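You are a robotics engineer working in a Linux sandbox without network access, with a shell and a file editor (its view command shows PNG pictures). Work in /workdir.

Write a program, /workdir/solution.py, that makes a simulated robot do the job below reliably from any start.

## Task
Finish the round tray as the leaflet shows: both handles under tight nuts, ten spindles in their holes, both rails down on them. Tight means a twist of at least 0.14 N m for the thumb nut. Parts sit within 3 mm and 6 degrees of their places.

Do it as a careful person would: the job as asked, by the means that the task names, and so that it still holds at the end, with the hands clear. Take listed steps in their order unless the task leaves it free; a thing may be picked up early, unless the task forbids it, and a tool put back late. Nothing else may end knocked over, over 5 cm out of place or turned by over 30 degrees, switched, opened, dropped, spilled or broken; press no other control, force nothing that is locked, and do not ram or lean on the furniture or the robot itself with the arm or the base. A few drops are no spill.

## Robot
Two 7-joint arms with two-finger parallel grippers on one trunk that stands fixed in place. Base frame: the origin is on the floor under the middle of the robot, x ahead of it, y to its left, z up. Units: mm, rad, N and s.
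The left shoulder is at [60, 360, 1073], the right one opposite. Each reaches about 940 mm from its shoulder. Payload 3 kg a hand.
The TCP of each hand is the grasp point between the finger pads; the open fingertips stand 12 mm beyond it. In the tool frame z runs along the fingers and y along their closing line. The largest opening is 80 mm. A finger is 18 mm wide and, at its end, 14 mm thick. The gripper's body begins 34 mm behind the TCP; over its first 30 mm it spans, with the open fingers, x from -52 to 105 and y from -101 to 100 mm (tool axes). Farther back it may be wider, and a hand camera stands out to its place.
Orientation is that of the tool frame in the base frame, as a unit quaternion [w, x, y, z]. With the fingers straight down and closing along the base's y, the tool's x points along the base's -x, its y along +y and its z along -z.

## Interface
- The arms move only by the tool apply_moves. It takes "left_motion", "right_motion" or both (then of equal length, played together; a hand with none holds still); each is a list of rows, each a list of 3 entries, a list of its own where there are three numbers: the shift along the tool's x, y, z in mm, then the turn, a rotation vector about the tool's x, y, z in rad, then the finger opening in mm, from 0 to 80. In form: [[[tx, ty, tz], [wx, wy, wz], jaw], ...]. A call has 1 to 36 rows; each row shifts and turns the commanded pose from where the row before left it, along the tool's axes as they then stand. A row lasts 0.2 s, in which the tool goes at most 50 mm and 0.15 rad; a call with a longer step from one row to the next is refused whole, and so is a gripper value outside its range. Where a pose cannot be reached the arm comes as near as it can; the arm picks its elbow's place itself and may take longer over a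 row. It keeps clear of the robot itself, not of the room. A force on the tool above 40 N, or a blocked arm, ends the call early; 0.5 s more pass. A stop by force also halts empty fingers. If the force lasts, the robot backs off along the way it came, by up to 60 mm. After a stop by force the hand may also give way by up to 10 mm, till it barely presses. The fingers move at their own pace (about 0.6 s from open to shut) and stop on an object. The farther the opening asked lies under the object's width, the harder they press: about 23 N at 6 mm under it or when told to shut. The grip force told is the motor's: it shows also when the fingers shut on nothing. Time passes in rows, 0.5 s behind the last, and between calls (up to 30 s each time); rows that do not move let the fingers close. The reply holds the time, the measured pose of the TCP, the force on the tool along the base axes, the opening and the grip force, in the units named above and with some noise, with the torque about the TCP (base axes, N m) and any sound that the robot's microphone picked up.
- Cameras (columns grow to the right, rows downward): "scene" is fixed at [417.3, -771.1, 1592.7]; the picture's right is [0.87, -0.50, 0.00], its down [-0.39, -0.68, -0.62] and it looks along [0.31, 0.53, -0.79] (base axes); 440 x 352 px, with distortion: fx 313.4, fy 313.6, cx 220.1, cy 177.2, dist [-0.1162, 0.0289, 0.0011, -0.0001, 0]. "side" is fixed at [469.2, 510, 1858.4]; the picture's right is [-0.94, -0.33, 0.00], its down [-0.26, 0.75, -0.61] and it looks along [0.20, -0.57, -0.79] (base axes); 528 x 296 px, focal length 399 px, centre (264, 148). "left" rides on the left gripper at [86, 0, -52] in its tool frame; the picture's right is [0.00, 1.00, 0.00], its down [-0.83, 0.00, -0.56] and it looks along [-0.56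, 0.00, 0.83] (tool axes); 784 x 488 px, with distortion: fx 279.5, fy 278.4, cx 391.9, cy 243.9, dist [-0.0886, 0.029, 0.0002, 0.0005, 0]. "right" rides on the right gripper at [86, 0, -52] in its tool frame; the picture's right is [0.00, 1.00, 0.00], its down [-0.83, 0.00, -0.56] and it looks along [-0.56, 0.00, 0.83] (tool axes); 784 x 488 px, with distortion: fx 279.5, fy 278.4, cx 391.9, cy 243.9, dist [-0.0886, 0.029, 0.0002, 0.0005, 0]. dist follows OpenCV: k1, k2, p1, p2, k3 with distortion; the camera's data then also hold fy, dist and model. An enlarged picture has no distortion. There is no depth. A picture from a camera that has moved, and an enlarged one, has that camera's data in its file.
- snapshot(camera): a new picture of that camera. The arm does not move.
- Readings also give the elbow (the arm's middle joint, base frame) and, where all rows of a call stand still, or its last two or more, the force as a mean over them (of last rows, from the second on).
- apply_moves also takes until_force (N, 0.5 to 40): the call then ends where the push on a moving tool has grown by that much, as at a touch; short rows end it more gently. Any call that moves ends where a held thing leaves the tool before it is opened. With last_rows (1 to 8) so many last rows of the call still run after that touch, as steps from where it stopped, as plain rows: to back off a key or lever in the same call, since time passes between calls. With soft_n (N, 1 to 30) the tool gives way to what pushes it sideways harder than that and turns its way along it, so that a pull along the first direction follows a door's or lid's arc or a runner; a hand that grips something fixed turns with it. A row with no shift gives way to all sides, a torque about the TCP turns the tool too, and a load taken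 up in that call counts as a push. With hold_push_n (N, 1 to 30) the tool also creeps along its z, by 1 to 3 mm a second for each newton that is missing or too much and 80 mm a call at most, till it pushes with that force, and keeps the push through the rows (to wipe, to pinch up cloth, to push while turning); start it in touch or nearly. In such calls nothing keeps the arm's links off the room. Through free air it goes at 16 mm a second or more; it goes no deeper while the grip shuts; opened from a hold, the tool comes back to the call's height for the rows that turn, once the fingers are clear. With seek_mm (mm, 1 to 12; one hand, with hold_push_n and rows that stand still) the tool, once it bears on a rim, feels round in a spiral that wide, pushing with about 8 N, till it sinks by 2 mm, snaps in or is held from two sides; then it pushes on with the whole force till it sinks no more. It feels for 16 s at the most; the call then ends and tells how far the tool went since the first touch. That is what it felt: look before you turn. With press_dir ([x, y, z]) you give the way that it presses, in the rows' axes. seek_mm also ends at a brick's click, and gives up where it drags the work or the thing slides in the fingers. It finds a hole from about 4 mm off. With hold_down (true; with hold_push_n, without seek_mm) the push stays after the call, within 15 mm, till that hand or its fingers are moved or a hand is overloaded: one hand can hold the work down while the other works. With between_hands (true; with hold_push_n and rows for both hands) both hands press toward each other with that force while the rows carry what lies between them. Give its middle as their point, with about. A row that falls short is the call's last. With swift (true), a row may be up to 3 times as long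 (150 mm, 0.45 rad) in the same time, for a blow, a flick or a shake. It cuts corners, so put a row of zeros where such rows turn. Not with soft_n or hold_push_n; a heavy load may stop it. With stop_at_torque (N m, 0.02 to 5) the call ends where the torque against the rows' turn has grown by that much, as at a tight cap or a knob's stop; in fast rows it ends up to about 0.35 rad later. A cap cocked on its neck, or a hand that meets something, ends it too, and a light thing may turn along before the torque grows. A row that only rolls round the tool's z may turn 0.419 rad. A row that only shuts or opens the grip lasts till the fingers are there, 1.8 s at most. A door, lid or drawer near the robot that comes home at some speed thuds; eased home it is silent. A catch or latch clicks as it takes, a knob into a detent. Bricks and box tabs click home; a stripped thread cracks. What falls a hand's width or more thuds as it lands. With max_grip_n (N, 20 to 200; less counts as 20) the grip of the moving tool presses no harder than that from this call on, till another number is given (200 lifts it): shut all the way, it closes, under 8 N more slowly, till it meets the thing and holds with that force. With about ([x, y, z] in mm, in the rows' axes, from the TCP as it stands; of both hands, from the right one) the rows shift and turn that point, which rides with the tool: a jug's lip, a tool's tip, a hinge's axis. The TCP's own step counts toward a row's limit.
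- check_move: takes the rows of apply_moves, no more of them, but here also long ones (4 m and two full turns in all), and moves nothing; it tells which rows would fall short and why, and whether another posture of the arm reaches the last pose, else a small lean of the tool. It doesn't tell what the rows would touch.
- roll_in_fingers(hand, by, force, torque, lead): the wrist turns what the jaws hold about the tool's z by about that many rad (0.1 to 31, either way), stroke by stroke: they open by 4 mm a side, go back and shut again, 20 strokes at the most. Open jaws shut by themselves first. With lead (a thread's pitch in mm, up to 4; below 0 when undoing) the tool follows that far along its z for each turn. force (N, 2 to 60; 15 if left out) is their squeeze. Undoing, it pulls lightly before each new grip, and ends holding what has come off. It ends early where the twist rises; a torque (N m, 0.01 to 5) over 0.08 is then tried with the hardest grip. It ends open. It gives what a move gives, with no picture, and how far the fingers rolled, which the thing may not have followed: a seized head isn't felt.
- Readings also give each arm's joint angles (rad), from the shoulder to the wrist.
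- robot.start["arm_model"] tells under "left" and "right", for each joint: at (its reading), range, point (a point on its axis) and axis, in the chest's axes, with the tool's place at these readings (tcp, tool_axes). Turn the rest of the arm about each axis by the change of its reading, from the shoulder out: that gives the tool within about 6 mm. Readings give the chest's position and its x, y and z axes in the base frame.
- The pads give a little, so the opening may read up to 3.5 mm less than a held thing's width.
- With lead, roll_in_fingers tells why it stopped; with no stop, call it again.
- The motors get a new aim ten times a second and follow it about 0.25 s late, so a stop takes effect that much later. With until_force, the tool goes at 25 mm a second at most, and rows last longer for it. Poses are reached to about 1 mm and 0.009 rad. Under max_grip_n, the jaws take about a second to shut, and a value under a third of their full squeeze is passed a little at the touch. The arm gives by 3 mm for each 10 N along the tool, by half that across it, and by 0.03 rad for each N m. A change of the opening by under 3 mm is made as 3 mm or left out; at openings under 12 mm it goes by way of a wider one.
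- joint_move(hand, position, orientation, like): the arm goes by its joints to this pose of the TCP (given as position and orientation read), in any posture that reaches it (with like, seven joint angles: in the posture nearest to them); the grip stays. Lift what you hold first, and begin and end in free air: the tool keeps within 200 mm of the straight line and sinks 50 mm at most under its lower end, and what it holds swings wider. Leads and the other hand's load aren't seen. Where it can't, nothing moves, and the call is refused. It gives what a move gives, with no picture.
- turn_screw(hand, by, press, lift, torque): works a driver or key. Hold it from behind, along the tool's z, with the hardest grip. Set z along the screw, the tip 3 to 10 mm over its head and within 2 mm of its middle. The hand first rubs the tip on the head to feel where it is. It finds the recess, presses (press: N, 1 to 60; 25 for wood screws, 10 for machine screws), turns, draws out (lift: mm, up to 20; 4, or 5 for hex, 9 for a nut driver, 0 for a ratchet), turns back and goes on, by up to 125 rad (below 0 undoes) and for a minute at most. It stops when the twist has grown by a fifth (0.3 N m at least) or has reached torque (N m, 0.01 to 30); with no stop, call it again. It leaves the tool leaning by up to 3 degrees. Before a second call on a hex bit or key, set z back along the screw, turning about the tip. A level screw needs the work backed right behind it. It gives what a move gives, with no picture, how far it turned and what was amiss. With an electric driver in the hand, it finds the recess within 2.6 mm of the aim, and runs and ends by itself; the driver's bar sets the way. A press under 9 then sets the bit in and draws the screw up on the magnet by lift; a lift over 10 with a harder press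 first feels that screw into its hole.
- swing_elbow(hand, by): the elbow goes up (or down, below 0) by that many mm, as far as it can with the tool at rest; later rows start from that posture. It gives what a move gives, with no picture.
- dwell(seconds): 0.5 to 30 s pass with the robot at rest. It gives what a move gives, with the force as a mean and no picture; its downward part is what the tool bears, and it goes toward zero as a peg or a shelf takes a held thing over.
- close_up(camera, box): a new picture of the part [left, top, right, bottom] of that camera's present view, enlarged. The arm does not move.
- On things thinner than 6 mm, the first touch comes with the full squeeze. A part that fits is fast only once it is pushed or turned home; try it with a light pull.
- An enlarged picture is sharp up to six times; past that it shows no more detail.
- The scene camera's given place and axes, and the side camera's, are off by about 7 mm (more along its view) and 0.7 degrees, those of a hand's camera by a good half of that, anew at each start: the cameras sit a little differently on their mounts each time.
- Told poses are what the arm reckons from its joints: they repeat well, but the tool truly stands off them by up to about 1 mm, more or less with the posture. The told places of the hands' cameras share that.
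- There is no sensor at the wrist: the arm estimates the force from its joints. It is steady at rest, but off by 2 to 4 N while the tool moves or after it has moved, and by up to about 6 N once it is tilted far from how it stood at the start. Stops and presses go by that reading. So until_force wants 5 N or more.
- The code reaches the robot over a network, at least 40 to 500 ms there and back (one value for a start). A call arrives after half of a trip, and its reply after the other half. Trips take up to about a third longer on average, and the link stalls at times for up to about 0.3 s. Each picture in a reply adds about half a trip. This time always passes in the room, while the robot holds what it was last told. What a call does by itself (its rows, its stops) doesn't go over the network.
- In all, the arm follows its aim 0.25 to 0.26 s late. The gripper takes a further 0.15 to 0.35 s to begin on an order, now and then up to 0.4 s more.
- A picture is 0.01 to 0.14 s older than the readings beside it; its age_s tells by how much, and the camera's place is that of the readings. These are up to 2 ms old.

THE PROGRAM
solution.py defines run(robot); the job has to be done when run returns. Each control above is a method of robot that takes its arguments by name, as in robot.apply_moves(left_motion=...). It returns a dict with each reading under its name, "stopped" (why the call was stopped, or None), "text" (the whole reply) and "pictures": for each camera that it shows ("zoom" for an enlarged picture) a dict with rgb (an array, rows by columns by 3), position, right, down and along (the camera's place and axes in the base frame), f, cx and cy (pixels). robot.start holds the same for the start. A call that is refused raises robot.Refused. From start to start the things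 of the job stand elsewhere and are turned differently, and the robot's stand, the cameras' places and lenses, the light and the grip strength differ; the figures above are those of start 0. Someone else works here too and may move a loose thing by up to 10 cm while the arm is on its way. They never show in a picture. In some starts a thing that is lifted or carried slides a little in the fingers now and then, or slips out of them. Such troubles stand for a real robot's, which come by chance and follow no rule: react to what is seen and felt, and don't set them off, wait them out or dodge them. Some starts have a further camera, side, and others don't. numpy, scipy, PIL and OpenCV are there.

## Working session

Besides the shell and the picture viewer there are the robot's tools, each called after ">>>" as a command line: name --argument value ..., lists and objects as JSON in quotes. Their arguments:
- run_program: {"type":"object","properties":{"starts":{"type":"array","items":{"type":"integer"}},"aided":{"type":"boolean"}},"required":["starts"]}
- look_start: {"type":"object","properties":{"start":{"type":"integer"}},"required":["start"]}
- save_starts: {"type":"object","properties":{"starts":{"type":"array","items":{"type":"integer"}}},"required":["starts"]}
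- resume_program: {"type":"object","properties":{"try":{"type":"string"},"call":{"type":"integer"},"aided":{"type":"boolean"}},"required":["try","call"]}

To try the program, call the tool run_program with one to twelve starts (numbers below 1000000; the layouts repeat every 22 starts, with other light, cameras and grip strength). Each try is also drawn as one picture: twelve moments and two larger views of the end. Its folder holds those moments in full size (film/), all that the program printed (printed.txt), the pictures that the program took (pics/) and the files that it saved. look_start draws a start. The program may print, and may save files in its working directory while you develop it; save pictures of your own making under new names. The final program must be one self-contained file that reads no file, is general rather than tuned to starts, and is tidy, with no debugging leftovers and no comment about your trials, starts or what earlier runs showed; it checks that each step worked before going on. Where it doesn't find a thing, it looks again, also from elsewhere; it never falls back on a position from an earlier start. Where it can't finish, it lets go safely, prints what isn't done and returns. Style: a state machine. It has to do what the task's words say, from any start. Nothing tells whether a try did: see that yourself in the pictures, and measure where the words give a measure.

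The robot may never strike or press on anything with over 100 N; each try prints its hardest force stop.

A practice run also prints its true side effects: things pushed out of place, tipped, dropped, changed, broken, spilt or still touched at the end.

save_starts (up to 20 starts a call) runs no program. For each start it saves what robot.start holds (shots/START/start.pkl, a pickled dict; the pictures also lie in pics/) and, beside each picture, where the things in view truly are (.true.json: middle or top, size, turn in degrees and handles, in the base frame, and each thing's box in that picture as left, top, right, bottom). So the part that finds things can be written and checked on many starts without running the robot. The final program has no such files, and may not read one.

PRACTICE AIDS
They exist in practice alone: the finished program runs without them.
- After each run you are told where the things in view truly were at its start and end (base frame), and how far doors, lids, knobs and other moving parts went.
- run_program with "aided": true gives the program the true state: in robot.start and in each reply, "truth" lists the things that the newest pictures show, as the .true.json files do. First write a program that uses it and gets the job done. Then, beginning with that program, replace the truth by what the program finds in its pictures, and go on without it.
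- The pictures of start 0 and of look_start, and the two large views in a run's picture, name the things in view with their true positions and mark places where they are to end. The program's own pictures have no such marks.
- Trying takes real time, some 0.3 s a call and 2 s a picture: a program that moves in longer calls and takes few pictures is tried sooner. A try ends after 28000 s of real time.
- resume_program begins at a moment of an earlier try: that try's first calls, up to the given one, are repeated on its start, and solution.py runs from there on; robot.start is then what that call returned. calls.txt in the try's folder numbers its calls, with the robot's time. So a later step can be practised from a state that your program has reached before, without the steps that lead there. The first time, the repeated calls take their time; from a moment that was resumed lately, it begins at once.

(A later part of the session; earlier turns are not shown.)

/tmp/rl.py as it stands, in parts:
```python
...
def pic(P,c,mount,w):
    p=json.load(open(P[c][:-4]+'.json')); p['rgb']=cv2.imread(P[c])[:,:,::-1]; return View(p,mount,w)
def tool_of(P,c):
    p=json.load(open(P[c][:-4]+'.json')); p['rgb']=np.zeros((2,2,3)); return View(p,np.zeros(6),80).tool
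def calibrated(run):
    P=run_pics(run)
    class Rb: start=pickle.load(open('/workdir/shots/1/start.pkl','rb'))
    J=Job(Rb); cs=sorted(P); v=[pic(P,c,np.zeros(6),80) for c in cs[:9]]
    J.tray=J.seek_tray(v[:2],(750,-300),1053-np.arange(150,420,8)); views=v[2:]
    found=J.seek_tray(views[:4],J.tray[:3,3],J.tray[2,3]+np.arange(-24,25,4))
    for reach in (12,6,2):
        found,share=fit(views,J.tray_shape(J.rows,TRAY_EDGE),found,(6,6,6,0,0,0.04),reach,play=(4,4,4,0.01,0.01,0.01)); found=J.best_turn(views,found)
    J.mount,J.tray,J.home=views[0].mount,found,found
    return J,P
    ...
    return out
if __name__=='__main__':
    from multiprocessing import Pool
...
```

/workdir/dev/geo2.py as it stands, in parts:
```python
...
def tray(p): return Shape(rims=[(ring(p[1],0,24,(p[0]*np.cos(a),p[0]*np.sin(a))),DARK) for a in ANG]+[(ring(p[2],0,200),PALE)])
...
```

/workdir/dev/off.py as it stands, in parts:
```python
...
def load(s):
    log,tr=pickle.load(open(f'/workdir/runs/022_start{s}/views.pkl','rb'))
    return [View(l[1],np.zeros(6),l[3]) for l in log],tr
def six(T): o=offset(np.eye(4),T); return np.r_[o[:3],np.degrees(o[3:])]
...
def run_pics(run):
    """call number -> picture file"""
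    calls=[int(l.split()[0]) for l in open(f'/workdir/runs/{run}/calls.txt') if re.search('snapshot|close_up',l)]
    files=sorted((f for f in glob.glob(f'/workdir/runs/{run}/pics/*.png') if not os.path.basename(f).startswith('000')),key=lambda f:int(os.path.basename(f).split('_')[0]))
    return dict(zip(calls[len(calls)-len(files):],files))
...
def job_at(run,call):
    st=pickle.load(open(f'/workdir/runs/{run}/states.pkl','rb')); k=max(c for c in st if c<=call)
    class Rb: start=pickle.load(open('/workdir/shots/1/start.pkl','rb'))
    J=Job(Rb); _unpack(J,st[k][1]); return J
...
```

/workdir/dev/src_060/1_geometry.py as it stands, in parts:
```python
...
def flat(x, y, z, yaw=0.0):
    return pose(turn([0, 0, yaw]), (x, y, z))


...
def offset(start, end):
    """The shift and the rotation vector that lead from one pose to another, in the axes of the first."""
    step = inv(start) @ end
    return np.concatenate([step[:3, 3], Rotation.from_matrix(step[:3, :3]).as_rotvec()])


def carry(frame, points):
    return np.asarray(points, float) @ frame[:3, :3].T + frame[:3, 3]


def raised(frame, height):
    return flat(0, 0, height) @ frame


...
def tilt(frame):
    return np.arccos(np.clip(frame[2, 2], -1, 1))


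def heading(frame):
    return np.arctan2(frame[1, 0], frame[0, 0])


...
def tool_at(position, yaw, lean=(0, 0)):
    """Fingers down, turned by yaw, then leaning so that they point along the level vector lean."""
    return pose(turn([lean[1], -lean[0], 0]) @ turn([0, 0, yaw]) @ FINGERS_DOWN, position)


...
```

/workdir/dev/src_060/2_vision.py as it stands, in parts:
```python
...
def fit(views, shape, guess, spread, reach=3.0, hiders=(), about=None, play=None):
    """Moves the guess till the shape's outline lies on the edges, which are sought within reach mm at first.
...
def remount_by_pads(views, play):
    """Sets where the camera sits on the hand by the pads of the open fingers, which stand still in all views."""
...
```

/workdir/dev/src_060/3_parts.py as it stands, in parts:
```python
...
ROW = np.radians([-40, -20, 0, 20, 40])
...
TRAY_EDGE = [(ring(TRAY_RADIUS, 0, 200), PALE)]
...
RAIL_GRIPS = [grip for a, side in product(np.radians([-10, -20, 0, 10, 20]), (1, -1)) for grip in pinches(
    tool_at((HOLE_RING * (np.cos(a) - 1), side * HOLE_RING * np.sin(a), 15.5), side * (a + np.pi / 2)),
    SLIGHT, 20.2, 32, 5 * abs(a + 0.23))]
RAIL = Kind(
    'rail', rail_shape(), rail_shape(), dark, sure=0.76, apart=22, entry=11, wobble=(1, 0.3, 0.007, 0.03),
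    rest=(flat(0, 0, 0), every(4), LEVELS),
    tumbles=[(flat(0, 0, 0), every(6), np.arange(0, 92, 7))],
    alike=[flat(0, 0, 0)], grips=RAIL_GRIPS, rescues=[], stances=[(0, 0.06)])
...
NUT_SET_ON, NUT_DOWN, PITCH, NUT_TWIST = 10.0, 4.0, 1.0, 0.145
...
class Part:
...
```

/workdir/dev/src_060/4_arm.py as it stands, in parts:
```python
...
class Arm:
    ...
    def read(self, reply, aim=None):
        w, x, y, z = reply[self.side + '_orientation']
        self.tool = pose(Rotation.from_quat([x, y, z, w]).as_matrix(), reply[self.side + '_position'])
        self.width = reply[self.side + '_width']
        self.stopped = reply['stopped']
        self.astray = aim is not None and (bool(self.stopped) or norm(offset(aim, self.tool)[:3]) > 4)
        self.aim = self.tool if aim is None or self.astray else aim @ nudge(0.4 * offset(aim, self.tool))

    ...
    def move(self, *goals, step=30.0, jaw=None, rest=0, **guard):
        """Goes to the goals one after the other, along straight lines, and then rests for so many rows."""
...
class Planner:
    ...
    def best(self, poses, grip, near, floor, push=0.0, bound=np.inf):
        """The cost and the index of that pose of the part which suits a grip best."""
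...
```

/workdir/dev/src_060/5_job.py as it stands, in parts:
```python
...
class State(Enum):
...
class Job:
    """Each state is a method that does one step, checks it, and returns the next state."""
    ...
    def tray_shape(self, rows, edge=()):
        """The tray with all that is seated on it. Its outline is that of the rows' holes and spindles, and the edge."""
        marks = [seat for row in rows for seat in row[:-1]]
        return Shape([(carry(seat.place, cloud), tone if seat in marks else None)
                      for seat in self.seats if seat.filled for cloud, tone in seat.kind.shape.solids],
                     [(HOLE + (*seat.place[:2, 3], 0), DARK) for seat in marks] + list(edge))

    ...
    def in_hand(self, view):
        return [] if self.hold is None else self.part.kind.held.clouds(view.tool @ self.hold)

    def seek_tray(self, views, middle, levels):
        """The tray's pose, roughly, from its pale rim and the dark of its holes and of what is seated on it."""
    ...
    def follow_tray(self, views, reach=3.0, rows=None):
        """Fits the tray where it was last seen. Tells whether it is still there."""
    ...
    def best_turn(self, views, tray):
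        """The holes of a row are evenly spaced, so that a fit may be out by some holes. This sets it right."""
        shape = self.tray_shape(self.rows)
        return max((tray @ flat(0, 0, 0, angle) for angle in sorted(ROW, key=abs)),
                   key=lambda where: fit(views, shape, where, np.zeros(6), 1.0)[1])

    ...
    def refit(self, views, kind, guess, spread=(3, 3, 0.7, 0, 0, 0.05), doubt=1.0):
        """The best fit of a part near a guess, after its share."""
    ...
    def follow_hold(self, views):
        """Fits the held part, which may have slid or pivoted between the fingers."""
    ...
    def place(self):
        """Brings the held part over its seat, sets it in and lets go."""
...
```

View /tmp/a.png

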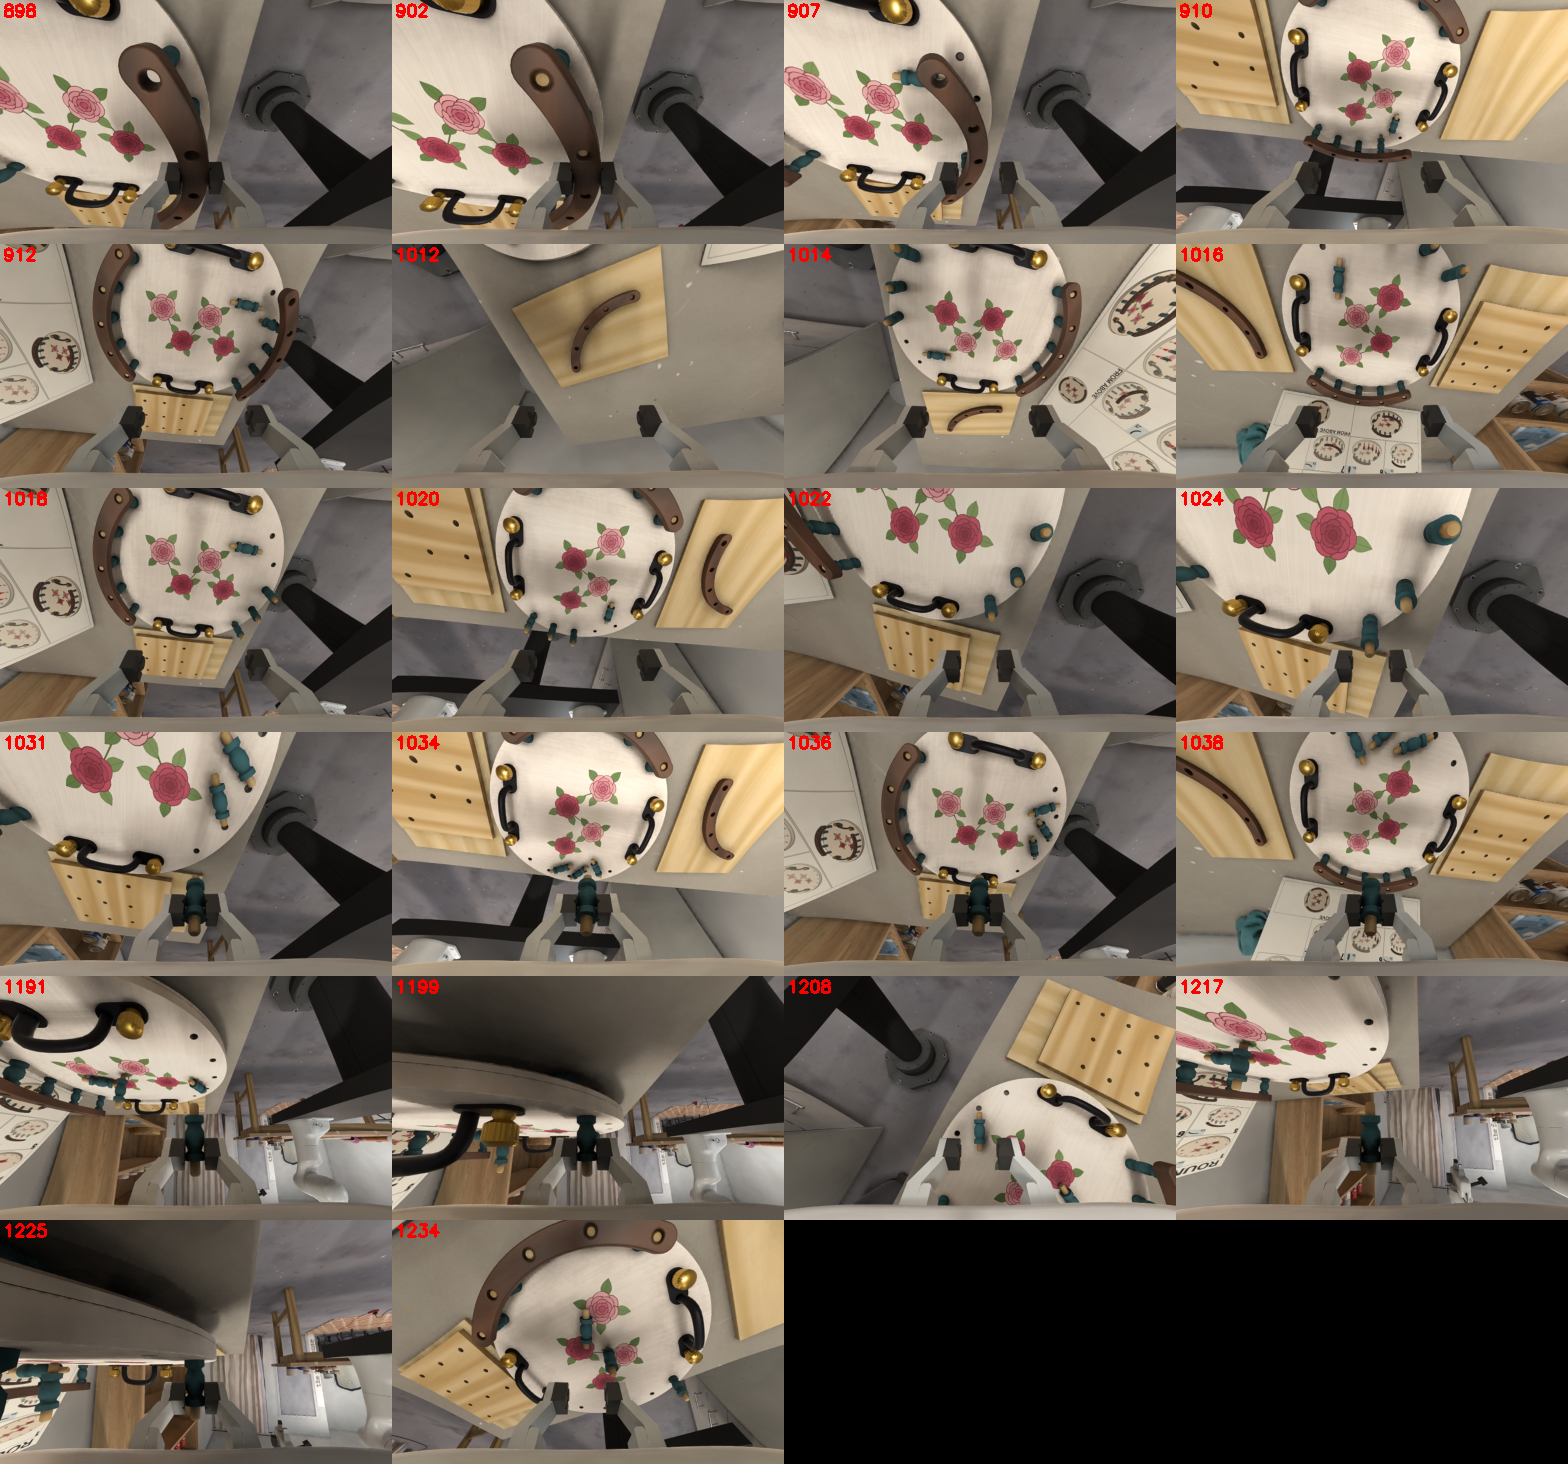

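```bash
cd /workdir; cat > /tmp/rl2.py <<'E'
s=open('/tmp/rl.py').read(); exec(s[:s.index('def calibrated')])
def calibrated(run):
    P=run_pics(run)
    class Rb: start=pickle.load(open('/workdir/shots/1/start.pkl','rb'))
    J=Job(Rb); cs=sorted(P); v=[pic(P,c,np.zeros(6),80) for c in cs[:9]]
    J.tray=J.seek_tray(v[:2],(750,-300),1053-np.arange(150,420,8)); views=v[2:]
    found=J.seek_tray(views[:4],J.tray[:3,3],J.tray[2,3]+np.arange(-24,25,4)); shape=J.tray_shape(J.rows,TRAY_EDGE)
    for reach in (12,6,2):
        found,share=fit(views,shape,found,(6,6,6,0,0,0.04),reach,play=(4,4,4,0.01,0.01,0.01)); found=J.best_turn(views,found)
    for _ in range(3):
        remount_by_pads(views,(3,3,3,0,0,0)); found,share=fit(views,shape,found,(3,3,3,0,0,0.01),3,play=(0,0,0,0.01,0.01,0.01))
    J.mount,J.tray,J.home=views[0].mount,found,found
    return J,P
def work(run):
  try:
    J,P=calibrated(run); cs=[c for c in sorted(P) if 'zoom' not in P[c]]; T={c:tool_of(P,c) for c in cs}; out=[]
    for s in J.seats[2:6]: s.place[2,3]=NUT_DOWN
    for i,c in enumerate(cs[2:-1],2):
        z=[T[k][2,3] for k in cs[i-1:i+2]]
        if 805<z[1]<819 and 18<z[0]-z[1]<26 and 40<z[2]-z[1]<50:
            far=T[c][0,3]>740; seat=J.seats[11 if far else 17]
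            for s in J.seats: s.filled=J.seats.index(s)<J.seats.index(seat)
            J.seat=seat; J.part=Part(RAIL,np.eye(4)); best=None
            v0,v1,v2=pic(P,cs[i-1],J.mount,20),pic(P,c,J.mount,20),pic(P,cs[i+1],J.mount,32)
            for g in RAIL_GRIPS:
                if tilt(g.tool)<np.pi-0.01: continue
                J.hold=inv(g.tool); tr=v1.tool@J.hold@inv(seat.place); tr=flat(*tr[:2,3],J.home[2,3],heading(tr))
                if abs(heading(tr)-heading(J.home))<0.4:
                    sh=fit([v0],J.tray_shape(J.rows,TRAY_EDGE),tr,(4,4,1,0,0,.03),4,J.in_hand(v0))
                    s2=fit([v0],J.tray_shape(J.rows),sh[0],np.zeros(6),1,J.in_hand(v0))[1]+fit([v0],RAIL.held,v0.tool@J.hold,(1,1,1,.01,.03,.01),2.5)[1]
                    if best is None or sh[1]+s2>best[0]: best=sh[1]+s2,sh[0],J.hold
            if best is None: continue
            _,J.tray,J.hold=best
            ok=J.follow_hold([v0]) and J.follow_tray([v0],2.) and J.follow_hold([v1]); a=inv(J.tray@seat.place)@v1.tool@J.hold
            J.follow_tray([v1],2.); b=inv(J.tray@seat.place)@v1.tool@J.hold
            J.hold=None; seat.filled=True; J.follow_tray([v2]); sh,R=J.refit([v2],RAIL,J.tray@seat.place,(1,1,2,.04,.04,.01))
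            nxt=sum(T[k][2,3]>935 for k in cs[i+2:i+12])
            if ok: out.append(dict(run=run,c=c,far=far,a=a,b=b,sh=sh,R=inv(J.tray@seat.place)@R,nxt=nxt,pic=P[c]))
    return out
  except Exception as e: print(run,repr(e)); return []
if __name__=='__main__':
    from multiprocessing import Pool
    runs=sorted(os.path.basename(d) for p in sys.argv[1:] for d in glob.glob(f'/workdir/runs/{p}_*'))
    with Pool(2) as p: R=sum(p.map(work,runs,1),[])
    pickle.dump(R,open('/tmp/rel.pkl','wb')); print(len(R))
E
time python3 /tmp/rl2.py 042 051 053 057 060 061; cat > /tmp/rl3.py <<'E'
exec(open('/workdir/dev/off.py').read())
from scipy.stats import mannwhitneyu
R=pickle.load(open('/tmp/rel.pkl','rb')); H=np.array([(143*np.cos(a)-143,143*np.sin(a),0) for a in ROW])
bad=np.array([r['nxt']>=8 for r in R]); print(bad.sum(),len(R))
for key in 'ab':
    D=np.array([carry(r[key],H)-H for r in R]); S=np.array([six(r[key]) for r in R])
    F=dict(lat=norm(D[:,:,:2],axis=2).max(1),mid=norm(S[:,:2],axis=1),x=S[:,0],ax=abs(S[:,0]),ay=abs(S[:,1]),yaw=abs(S[:,5]),zmin=D[:,:,2].min(1),zmax=D[:,:,2].max(1),z=S[:,2],roll=abs(S[:,3]),pitch=S[:,4])
    for k,v in F.items(): print(key,k,'good %.2f±%.2f bad %.2f p=%.3f'%(np.median(v[~bad]),v[~bad].std(),np.median(v[bad]),mannwhitneyu(v[bad],v[~bad]).pvalue),np.sort(v[bad]).round(1) if k in('lat','zmin') else '')
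print([(r['run'][:3]+'/'+r['run'][9:],r['c'],round(r['sh'],2)) for r,b in zip(R,bad) if b])
E
python3 /tmp/rl3.py
```

```text
042_start45 IndexError('invalid index to scalar variable.')
042_start48 IndexError('invalid index to scalar variable.')
042_start49 IndexError('invalid index to scalar variable.')
042_start52 IndexError('invalid index to scalar variable.')
042_start54 IndexError('invalid index to scalar variable.')
042_start46 IndexError('invalid index to scalar variable.')
042_start47 IndexError('invalid index to scalar variable.')
042_start50 IndexError('invalid index to scalar variable.')
042_start51 IndexError('invalid index to scalar variable.')
042_start53 IndexError('invalid index to scalar variable.')
98
14 98
a lat good 0.70±0.34 bad 0.76 p=0.402 [0.2 0.6 0.6 0.7 0.7 0.7 0.7 0.8 0.8 0.9 0.9 0.9 1.1 1.3]
a mid good 0.52±0.29 bad 0.66 p=0.039 
a x good 0.06±0.41 bad 0.09 p=0.726 
a ax good 0.26±0.25 bad 0.16 p=0.327 
a ay good 0.27±0.27 bad 0.50 p=0.009 
a yaw good 0.14±0.11 bad 0.08 p=0.134 
a zmin good 0.81±0.44 bad 0.97 p=0.046 [-1.   0.4  0.9  0.9  0.9  1.   1.   1.   1.1  1.1  1.2  1.3  1.4  1.6]
a zmax good 1.19±0.42 bad 1.52 p=0.025 
a z good 0.97±0.39 bad 1.36 p=0.025 
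a roll good 0.09±0.11 bad 0.15 p=0.175 
a pitch good -0.06±0.23 bad -0.10 p=0.456 
b lat good 0.74±0.36 bad 0.82 p=0.757 [0.1 0.5 0.6 0.6 0.7 0.7 0.8 0.9 0.9 0.9 1.2 1.2 1.2 1.4]
b mid good 0.54±0.28 bad 0.69 p=0.166 
b x good 0.03±0.48 bad 0.00 p=0.939 
b ax good 0.34±0.28 bad 0.33 p=0.431 
b ay good 0.26±0.25 bad 0.45 p=0.026 
b yaw good 0.15±0.13 bad 0.10 p=0.221 
b zmin good 0.75±0.47 bad 0.85 p=0.122 [-0.6  0.7  0.8  0.8  0.8  0.8  0.8  0.9  0.9  1.   1.2  1.2  1.4  1.7]
b zmax good 1.15±0.46 bad 1.50 p=0.041 
b z good 0.98±0.42 bad 1.23 p=0.038 
b roll good 0.09±0.11 bad 0.15 p=0.175 
b pitch good -0.06±0.23 bad -0.10 p=0.456 
[('051/57', 871, 0.94), ('051/61', 697, 0.94), ('053/72', 818, 0.15), ('053/74', 841, 0.11), ('053/77', 856, 0.33), ('057/79', 943, 0.77), ('057/81', 757, 0.93), ('057/82', 879, 0.36), ('057/82', 1020, 0.94), ('057/88', 957, 0.94), ('057/90', 921, 0.31), ('057/90', 1060, 0.46), ('060/91', 725, 0.17), ('060/97', 902, 0.17)]
real	3m1.791s
user	5m42.612s
sys	0m3.556s
```

```bash
cd /workdir; sed -i "s/bad=np.array(\[r\['nxt'\]>=8 for r in R\])/bad=np.array([r['nxt']>=8 and (r['sh']<0.8 or abs(six(r['R'])[3:5]).max()>3) for r in R])/; s/for key in 'ab'/for key in 'a'/" /tmp/rl3.py; cat >> /tmp/rl3.py <<'E'
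for r,s,z in sorted(((r,s,z) for r,s,z,b in zip(R,S,F['zmin'],bad) if b),key=lambda t:t[2]): print(r['run'][9:],'far' if r['far'] else 'near',s,round(z,1))
for lo,hi in ((-2,.3),(.3,.6),(.6,.85),(.85,1.1),(1.1,3)):
    m=(F['zmin']>=lo)&(F['zmin']<hi); print('least gap',lo,hi,bad[m].sum(),'of',m.sum())
for lo,hi in ((0,.3),(.3,.5),(.5,.7),(.7,3)):
    m=(F['mid']>=lo)&(F['mid']<hi); print('aside',lo,hi,bad[m].sum(),'of',m.sum())
E
python3 /tmp/rl3.py
```

```text
10 98
a lat good 0.69±0.34 bad 0.83 p=0.092 [0.6 0.7 0.7 0.7 0.8 0.9 0.9 0.9 1.1 1.3]
a mid good 0.53±0.28 bad 0.74 p=0.007 
a x good 0.05±0.41 bad 0.14 p=0.774 
a ax good 0.26±0.24 bad 0.20 p=0.747 
a ay good 0.29±0.27 bad 0.50 p=0.008 
a yaw good 0.14±0.11 bad 0.08 p=0.278 
a zmin good 0.84±0.44 bad 0.94 p=0.415 [-1.   0.4  0.9  0.9  0.9  1.   1.   1.1  1.2  1.3]
a zmax good 1.21±0.43 bad 1.46 p=0.299 
a z good 0.98±0.40 bad 1.24 p=0.304 
a roll good 0.09±0.11 bad 0.15 p=0.191 
a pitch good -0.06±0.23 bad -0.10 p=0.601 
[('053/72', 818, 0.15), ('053/74', 841, 0.11), ('053/77', 856, 0.33), ('057/79', 943, 0.77), ('057/82', 879, 0.36), ('057/88', 957, 0.94), ('057/90', 921, 0.31), ('057/90', 1060, 0.46), ('060/91', 725, 0.17), ('060/97', 902, 0.17)]
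79 near [-0.02 -1.11 -0.15  0.41 -0.31 -0.09] -1.0
82 near [-0.94 -0.17  0.85 -0.22 -0.11  0.18] 0.4
90 near [ 0.11  0.89  0.94  0.06  0.1  -0.04] 0.9
91 far [ 0.13  0.5   1.36  0.25 -0.1  -0.03] 0.9
74 near [ 0.26  0.76  1.11 -0.19  0.2   0.08] 0.9
72 near [ 0.14 -0.5   1.    0.   -0.08  0.18] 1.0
97 near [ 0.45  0.49  1.36 -0.12 -0.33  0.05] 1.0
77 near [ 0.45  0.5   1.71 -0.38  0.07  0.19] 1.1
90 near [ 0.14  0.86  1.45  0.09 -0.15  0.16] 1.2
88 near [-0.55 -0.34  1.57 -0.1  -0.16  0.02] 1.3
least gap -2 0.3 1 of 12
least gap 0.3 0.6 1 of 15
least gap 0.6 0.85 0 of 21
least gap 0.85 1.1 5 of 25
least gap 1.1 3 3 of 25
aside 0 0.3 0 of 23
aside 0.3 0.5 0 of 18
aside 0.5 0.7 5 of 31
aside 0.7 3 5 of 26
```

```bash
cd /workdir; grep -n "def between" -A16 dev/src/1_geometry.py; cat > /tmp/x18.py <<'E'
def HOOK(job, state):
    if state is State.PARK_LEFT: return state
    arm = job.arm; rng = np.random.default_rng(int(arm.tool[0, 3] * 10) + int(time.time()) % 1000); REC = []
    for spot, yaw in (((612, -292, 880), 1.75), ((822, -295, 880), 1.4)):
        for n in range(8):
            goal = tool_at(np.array(spot) + rng.uniform(-10, 10, 3), yaw + rng.uniform(-.1, .1))
            arm.move(raised(goal, 13), step=20); arm.move(raised(goal, 1), step=1.2); arm.move(goal, step=0.6, rest=1)
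            gain = (1.0, 0.6)[n % 2]; M = []
            for _ in range(6):
                miss = (goal - arm.tool)[:3, 3]; M.append(offset(goal, arm.tool) * (0, 0, 0, 1, 1, 1) + np.r_[miss, 0, 0, 0])
                if norm(miss[:2]) < 0.2 and abs(miss[2]) < 0.3: break
                arm.move(flat(*gain * miss) @ arm.aim, rest=1)
            REC.append((spot, gain, M)); pickle.dump(REC, open('rec.pkl', 'wb'))
    return None
E
python3 dev/build.py dev /tmp/x18.py
```

```text
90:def between(start, end, step):
91-    """The poses of the tool on the straight way from one to another, a row apart."""
92-    first, last = (np.hstack([frame[:3, 3], *yaw_and_lean(frame)]) for frame in (start, end))
93-    way = last - first
94-    count = int(np.ceil(max(norm(way[:3]) / step, (abs(way[3]) + norm(way[4:])) / 0.13, 1) - 1e-6))
95-    return [tool_at(at[:3], at[3], at[4:]) for at in np.linspace(first, last, count + 1)[1:]]
96-
97-
98-def backed(tool, distance):
99-    """The tool, drawn back as steeply as it can be without moving along its closing line."""
100-    way = UP - tool[2, 1] * tool[:3, 1]
101-    return flat(*distance * way / norm(way)) @ tool
102-
103-
104-def ring(radius, z=0.0, count=32, centre=(0, 0)):
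105-    angles = np.arange(count) * 2 * np.pi / count
106-    return np.column_stack([centre[0] + radius * np.cos(angles), centre[1] + radius * np.sin(angles),
```

>>> run_program --starts '[29,31]' --aided true

```text
start 29: the program ran to its end; ended at 191 s after 133 calls; force stops 0; side effects: none; picture: runs/062_start29/film.png
truly, at the start (base frame, mm): rose tray board middle [762.0, -270.0, 747.0], turned -92.0 degrees; spindle middle [867.0, 103.0, 758.0], turned -91.0 degrees; spindle middle [866.0, 38.0, 758.0], turned -91.0 degrees; spindle middle [865.0, -27.0, 758.0], turned -91.0 degrees; spindle middle [812.0, 103.0, 758.0], turned -91.0 degrees; spindle middle [811.0, 38.0, 758.0], turned -91.0 degrees; spindle middle [810.0, -27.0, 758.0], turned -91.0 degrees; spindle middle [757.0, 104.0, 758.0], turned -91.0 degrees; spindle middle [756.0, 39.0, 758.0], turned -91.0 degrees; spindle middle [755.0, -26.0, 758.0], turned -91.0 degrees; spindle middle [702.0, 105.0, 758.0], turned -91.0 degrees; curved rail middle [757.0, -505.0, 736.0], turned 4.0 degrees; bow handle middle [765.0, -612.0, 748.0], turned -86.0 degrees; curved rail middle [761.0, -557.0, 736.0], turned 4.0 degrees; bow handle middle [768.0, -657.0, 748.0], turned -86.0 degrees; thumb nut middle [649.0, 115.0, 739.0], turned -1.0 degrees
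truly, at the end (base frame, mm): rose tray board middle [762.0, -270.0, 747.0], turned -92.0 degrees; spindle middle [867.0, 103.0, 758.0], turned -91.0 degrees; spindle middle [866.0, 38.0, 758.0], turned -91.0 degrees; spindle middle [865.0, -27.0, 758.0], turned -91.0 degrees; spindle middle [812.0, 103.0, 758.0], turned -91.0 degrees; spindle middle [811.0, 38.0, 758.0], turned -91.0 degrees; spindle middle [810.0, -27.0, 758.0], turned -91.0 degrees; spindle middle [757.0, 104.0, 758.0], turned -91.0 degrees; spindle middle [756.0, 39.0, 758.0], turned -91.0 degrees; spindle middle [755.0, -26.0, 758.0], turned -91.0 degrees; spindle middle [702.0, 105.0, 758.0], turned -91.0 degrees; curved rail middle [757.0, -505.0, 736.0], turned 4.0 degrees; bow handle middle [765.0, -612.0, 748.0], turned -86.0 degrees; curved rail middle [761.0, -557.0, 736.0], turned 4.0 degrees; bow handle middle [768.0, -657.0, 748.0], turned -86.0 degrees; thumb nut middle [649.0, 115.0, 739.0], turned -1.0 degrees

start 31: the program ran to its end; ended at 162 s after 132 calls; force stops 0; side effects: none; picture: runs/062_start31/film.png
truly, at the start (base frame, mm): rose tray board middle [747.0, -255.0, 747.0], turned -91.0 degrees; spindle middle [870.0, 100.0, 758.0], turned -90.0 degrees; spindle middle [870.0, 35.0, 758.0], turned -90.0 degrees; spindle middle [870.0, -30.0, 758.0], turned -90.0 degrees; spindle middle [815.0, 100.0, 758.0], turned -90.0 degrees; spindle middle [815.0, 35.0, 758.0], turned -90.0 degrees; spindle middle [815.0, -30.0, 758.0], turned -90.0 degrees; spindle middle [760.0, 100.0, 758.0], turned -90.0 degrees; spindle middle [760.0, 35.0, 758.0], turned -90.0 degrees; spindle middle [760.0, -30.0, 758.0], turned -90.0 degrees;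 spindle middle [705.0, 100.0, 758.0], turned -90.0 degrees; curved rail middle [760.0, -493.0, 736.0], turned 6.0 degrees; bow handle middle [772.0, -600.0, 748.0], turned -84.0 degrees; curved rail middle [766.0, -545.0, 736.0], turned 6.0 degrees; bow handle middle [776.0, -645.0, 748.0], turned -84.0 degrees; thumb nut middle [652.0, 110.0, 739.0], turned 0.0 degrees
truly, at the end (base frame, mm): rose tray board middle [747.0, -255.0, 747.0], turned -91.0 degrees; spindle middle [870.0, 100.0, 758.0], turned -90.0 degrees; spindle middle [870.0, 35.0, 758.0], turned -90.0 degrees; spindle middle [870.0, -30.0, 758.0], turned -90.0 degrees; spindle middle [815.0, 100.0, 758.0], turned -90.0 degrees; spindle middle [815.0, 35.0, 758.0], turned -90.0 degrees; spindle middle [815.0, -30.0, 758.0], turned -90.0 degrees; spindle middle [760.0, 100.0, 758.0], turned -90.0 degrees; spindle middle [760.0, 35.0, 758.0], turned -90.0 degrees; spindle middle [760.0, -30.0, 758.0], turned -90.0 degrees; spindle middle [705.0, 100.0, 758.0], turned -90.0 degrees; curved rail middle [760.0, -493.0, 736.0], turned 6.0 degrees; bow handle middle [772.0, -600.0, 748.0], turned -84.0 degrees; curved rail middle [766.0, -545.0, 736.0], turned 6.0 degrees; bow handle middle [776.0, -645.0, 748.0], turned -84.0 degrees; thumb nut middle [652.0, 110.0, 739.0], turned 0.0 degrees
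```

```bash
cd /workdir; cp dev/final_060.py solution.py; cat > /tmp/r18.py <<'E'
import glob,pickle,sys,numpy as np
for f in sorted(glob.glob(f'/workdir/runs/{sys.argv[1]}*/rec.pkl')):
    for spot,gain,M in pickle.load(open(f,'rb')):
        print(spot[0],gain,' | '.join('%.1f %.1f %.1f'%tuple(m[:3]) for m in M),' deg',np.degrees(M[-1][3:]).round(1))
E
python3 /tmp/r18.py 062
```

```text
612 1.0 0.0 0.4 0.1 | 0.0 0.4 0.0 | -0.3 -1.1 -0.1 | 0.1 0.3 -0.1 | 0.1 0.3 0.0 | 0.1 0.3 -0.1  deg [ 0.1 -0.1 -0.1]
612 0.6 0.3 -0.2 0.1 | 0.3 -0.2 0.1 | 0.3 -0.2 -0.0 | -1.0 -0.1 -0.1 | -0.4 0.3 -0.1 | -0.4 0.2 -0.0  deg [-0.1  0.1  0.1]
612 1.0 0.1 0.1 -0.2  deg [-0.   0.2  0.1]
612 0.6 -0.4 0.1 0.3 | -0.4 0.1 0.3 | 1.0 -0.2 0.4 | -0.7 0.1 -0.4 | -0.7 -0.0 -0.4 | 1.1 -0.4 -0.0  deg [-0.1  0.1  0. ]
612 1.0 0.1 0.3 -0.0 | 0.1 0.2 -0.0 | 0.5 -0.7 -0.0 | -0.1 0.3 -0.1 | -0.1 0.2 -0.1 | -0.1 0.3 -0.1  deg [ 0.1 -0.2  0.1]
612 0.6 0.2 0.4 0.0 | 0.2 0.4 0.0 | -0.6 -0.2 0.2 | -0.6 -0.1 0.1 | 0.8 -0.7 -0.1 | 0.3 0.3 0.3  deg [-0.1  0.2  0.1]
612 1.0 -0.5 -0.1 -0.3 | 0.2 -0.1 -0.2 | 0.3 -0.1 -0.2 | 0.4 -0.2 0.7 | -0.4 -0.3 0.1 | -0.4 -0.2 0.1  deg [ 0.3 -0.3  0.1]
612 0.6 -0.2 0.1 -0.8 | -0.4 0.1 0.3 | 0.9 0.5 0.2 | -0.3 -0.1 0.0 | -0.3 -0.0 0.0 | -0.3 -0.0 0.0  deg [-0.2 -0.1 -0. ]
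822 1.0 -0.1 -0.6 -0.3 | -0.4 0.6 -0.5 | 0.1 -0.4 0.6 | 0.6 0.2 0.5 | 0.4 0.1 -0.6 | -0.4 -0.4 0.5  deg [-0.1  0.1  0.1]
822 0.6 -0.6 0.5 -0.3 | -0.2 -0.8 -0.3 | 0.0 0.7 0.2 | 0.5 -0.3 0.1 | 0.5 -0.2 0.2 | -0.1 0.4 0.3  deg [ 0.3 -0.  -0.1]
822 1.0 -0.3 -0.5 -0.2 | -0.2 -0.5 -0.1 | 0.7 0.2 -0.2 | -0.5 0.8 0.5 | 0.2 -0.4 0.5 | -0.1 -0.3 -0.7  deg [-0.2  0.2  0.1]
822 0.6 0.4 0.5 -0.4 | -0.5 -0.1 0.0 | 0.0 0.4 0.5 | -0.1 0.2 0.5 | 0.3 -0.8 -0.9 | 0.0 0.1 0.7  deg [-0.1  0.2 -0.1]
822 1.0 0.2 0.1 0.2  deg [ 0.2 -0.   0. ]
822 0.6 -0.1 -0.4 0.0 | -0.1 -0.3 -0.1 | -0.1 -0.3 -0.1 | -0.1 -0.3 -0.1 | 0.4 1.1 -0.3 | 0.0 -0.3 -0.1  deg [-0.   0.4  0. ]
822 1.0 0.0 0.1 -0.6 | 0.1 0.1 0.5 | 0.1 0.1 0.4 | -1.0 -0.5 -0.5 | 0.6 0.2 -0.4 | -0.2 -0.5 0.6  deg [-0.  -0.2 -0.2]
822 0.6 0.2 -0.2 -0.0 | 0.2 -0.1 0.1 | 0.2 -0.1 -0.0 | 0.2 -0.1 -0.0 | 0.2 -0.1 -0.0 | -0.5 0.9 0.1  deg [0.3 0.3 0.1]
612 1.0 -0.2 0.0 0.7 | 0.7 -0.5 -0.3 | 0.2 0.9 -0.5 | -0.2 -0.1 0.7 | -0.1 0.0 -0.4 | -0.1 0.0 -0.3  deg [-0.2 -0.   0.1]
612 0.6 0.1 0.2 -0.0 | 0.0 0.2 -0.1 | 0.1 0.1 -0.0  deg [-0.2 -0.  -0.3]
612 1.0 -0.7 -0.0 -0.2 | 0.2 -0.2 -0.3 | 0.2 -0.2 0.9 | 0.1 -0.2 -0.4 | 0.4 0.8 -0.3 | -0.1 -0.7 0.9  deg [ 0.  -0.2  0. ]
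612 0.6 -0.5 0.2 -0.1 | 0.5 -0.1 -0.2 | -0.0 0.0 -0.2  deg [-0.1 -0.2 -0.1]
612 1.0 -0.4 -0.1 0.2 | -0.4 -0.1 0.2 | 0.9 0.6 -0.0 | -0.7 -0.2 0.3 | 0.8 0.6 -0.0 | -0.0 -0.4 0.2  deg [-0.1  0.1  0.1]
612 0.6 0.8 -0.3 0.4 | -0.4 0.0 -0.4 | -0.4 -0.1 -0.5 | -0.4 -0.1 -0.4 | 0.2 -0.2 0.2 | 0.2 -0.2 0.2  deg [-0.1  0.1  0. ]
612 1.0 -0.4 0.4 0.2 | 0.8 -0.1 0.1 | -0.3 0.3 0.3 | -0.6 -0.5 -0.7 | -0.3 0.3 0.2 | 0.5 -0.4 0.1  deg [ 0.  -0.2  0.1]
612 0.6 -0.3 -0.4 -0.3 | -0.3 -0.4 -0.4 | 0.2 0.8 0.6 | 0.0 -0.3 -0.5 | -0.1 -0.4 0.5 | 0.0 0.6 0.7  deg [-0.1  0.2  0.1]
822 1.0 -0.1 -0.1 0.4 | -0.2 -0.2 -0.6 | -0.2 -0.3 0.3 | 0.9 0.1 0.3 | -0.1 0.4 -0.8 | -0.4 -0.5 0.4  deg [-0.  -0.2  0.3]
822 0.6 0.2 0.2 0.1 | 0.2 0.2 0.2 | 0.2 0.2 0.2 | 0.2 0.2 0.2 | 0.2 0.2 0.2 | 0.2 0.2 0.2  deg [0.2 0.2 0.1]
822 1.0 0.1 -0.3 -0.1 | 0.0 -0.3 -0.2 | 0.0 -0.3 -0.2 | 0.1 1.1 -0.0 | -0.1 -0.2 -0.1  deg [-0.3  0.   0.2]
822 0.6 0.4 -0.1 0.5 | 0.4 -0.1 0.6 | -0.8 0.3 -0.4 | 0.2 0.1 -0.6 | 0.3 0.1 -0.5 | 0.4 0.1 0.6  deg [ 0.1  0.2 -0.1]
822 1.0 -0.1 -0.3 -0.0 | 0.1 0.9 0.1 | 0.1 -0.3 0.3 | -0.0 -0.2 0.3  deg [ 0.1 -0.2  0. ]
822 0.6 -0.3 -0.4 -0.4 | 0.1 0.1 -0.5 | 0.4 0.3 0.4 | -0.1 -0.8 0.6 | 0.1 0.3 -0.4 | 0.2 0.3 -0.3  deg [-0.1  0.4 -0.2]
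822 1.0 -0.0 -0.3 -0.0 | -0.1 0.7 0.1 | -0.4 -0.3 0.1 | 0.9 -0.9 -0.1 | -0.4 1.0 -0.1 | 0.1 -0.5 -0.2  deg [-0.3 -0.1 -0.2]
822 0.6 0.2 0.5 0.1 | 0.0 -0.7 0.1 | 0.0 0.7 0.1 | -0.2 -0.4 0.2 | -0.2 -0.3 0.1 | 0.0 0.6 0.0  deg [-0.2 -0.1 -0.2]
```

```bash
cd /workdir; md5sum solution.py dev/final_060.py; wc -l dev/src/*.py; grep -n "def " dev/src/5_job.py
```

```text
8ddd8170a460aceaae794ab8ffeaa913  solution.py
8ddd8170a460aceaae794ab8ffeaa913  dev/final_060.py
  113 dev/src/1_geometry.py
  252 dev/src/2_vision.py
  255 dev/src/3_parts.py
  194 dev/src/4_arm.py
  826 dev/src/5_job.py
 1640 total
36:    def __init__(self, robot):
48:    def run(self):
60:    def table(self):
63:    def seated(self, but=None):
66:    def loose_of(self, kind):
69:    def racked(self):
74:    def on_tray(self, part):
77:    def missing(self, kind):
80:    def tray_shape(self, rows, edge=()):
87:    def others(self, where):
92:    def hiders(self, where):
97:    def obstacles(self, but):
108:    def look(self):
112:    def look_closer(self, view, point, half):
120:    def look_round(self, point, half=None):
133:    def in_hand(self, view):
136:    def seek_tray(self, views, middle, levels):
151:    def follow_tray(self, views, reach=3.0, rows=None):
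163:    def best_turn(self, views, tray):
169:    def follow_hole(self, view):
177:    def refind_tray(self):
190:    def refit(self, views, kind, guess, spread=(3, 3, 0.7, 0, 0, 0.05), doubt=1.0):
200:    def best_slide(self, views, kind, share, found, hiders):
208:    def follow_part(self, views, part, doubt=0.2):
215:    def follow_hold(self, views):
236:    def look_at_hold(self):
242:    def sits(self, views, seat):
249:    def review(self, views):
257:    def is_new(self, kind, where, apart):
260:    def find(self, views, kind, middle):
274:    def fit_fallen(self, views, kind, guess):
293:    def find_fallen(self, views, kind, middle):
313:    def find_cocked(self, views, seat):
330:    def cruising(self, tool, top):
336:    def travel(self, goal, jaw=None):
349:    def lower(self, goal, step=5.0, rest=2):
352:    def holding(self):
355:    def take_hold(self):
370:    def let_go(self):
375:    def put_back(self):
382:    def lose(self, where):
392:    def draw(self, slack):
399:    def planner(self, part, arm=None):
403:    def adopt(self, part, plan):
411:    def park_left(self):
415:    def find_tray(self):
427:    def calibrate(self):
448:    def search(self):
474:    def note_boards(self):
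485:    def choose(self):
515:    def plans(self, seat):
537:    def fetching(self, part):
543:    def from_holder(self, racked):
556:    def holder_shift(self, racked):
564:    def tray_shift(self):
577:    def slide_tray(self):
596:    def change_arms(self):
608:    def pick(self):
615:    def slide_holder(self):
625:    def lift(self):
637:    def set_down(self):
650:    def seat_pose(self, height=0.0):
654:    def place(self):
673:    def insert(self, confirmed):
708:    def check(self):
725:    def over_nut(self, height, roll):
728:    def measure_nut(self):
750:    def straddle_nut(self):
755:    def run_down(self):
775:    def tighten(self):
789:    def wring(self):
801:    def inspect(self):
815:    def leave(self):
825:def run(robot):
```

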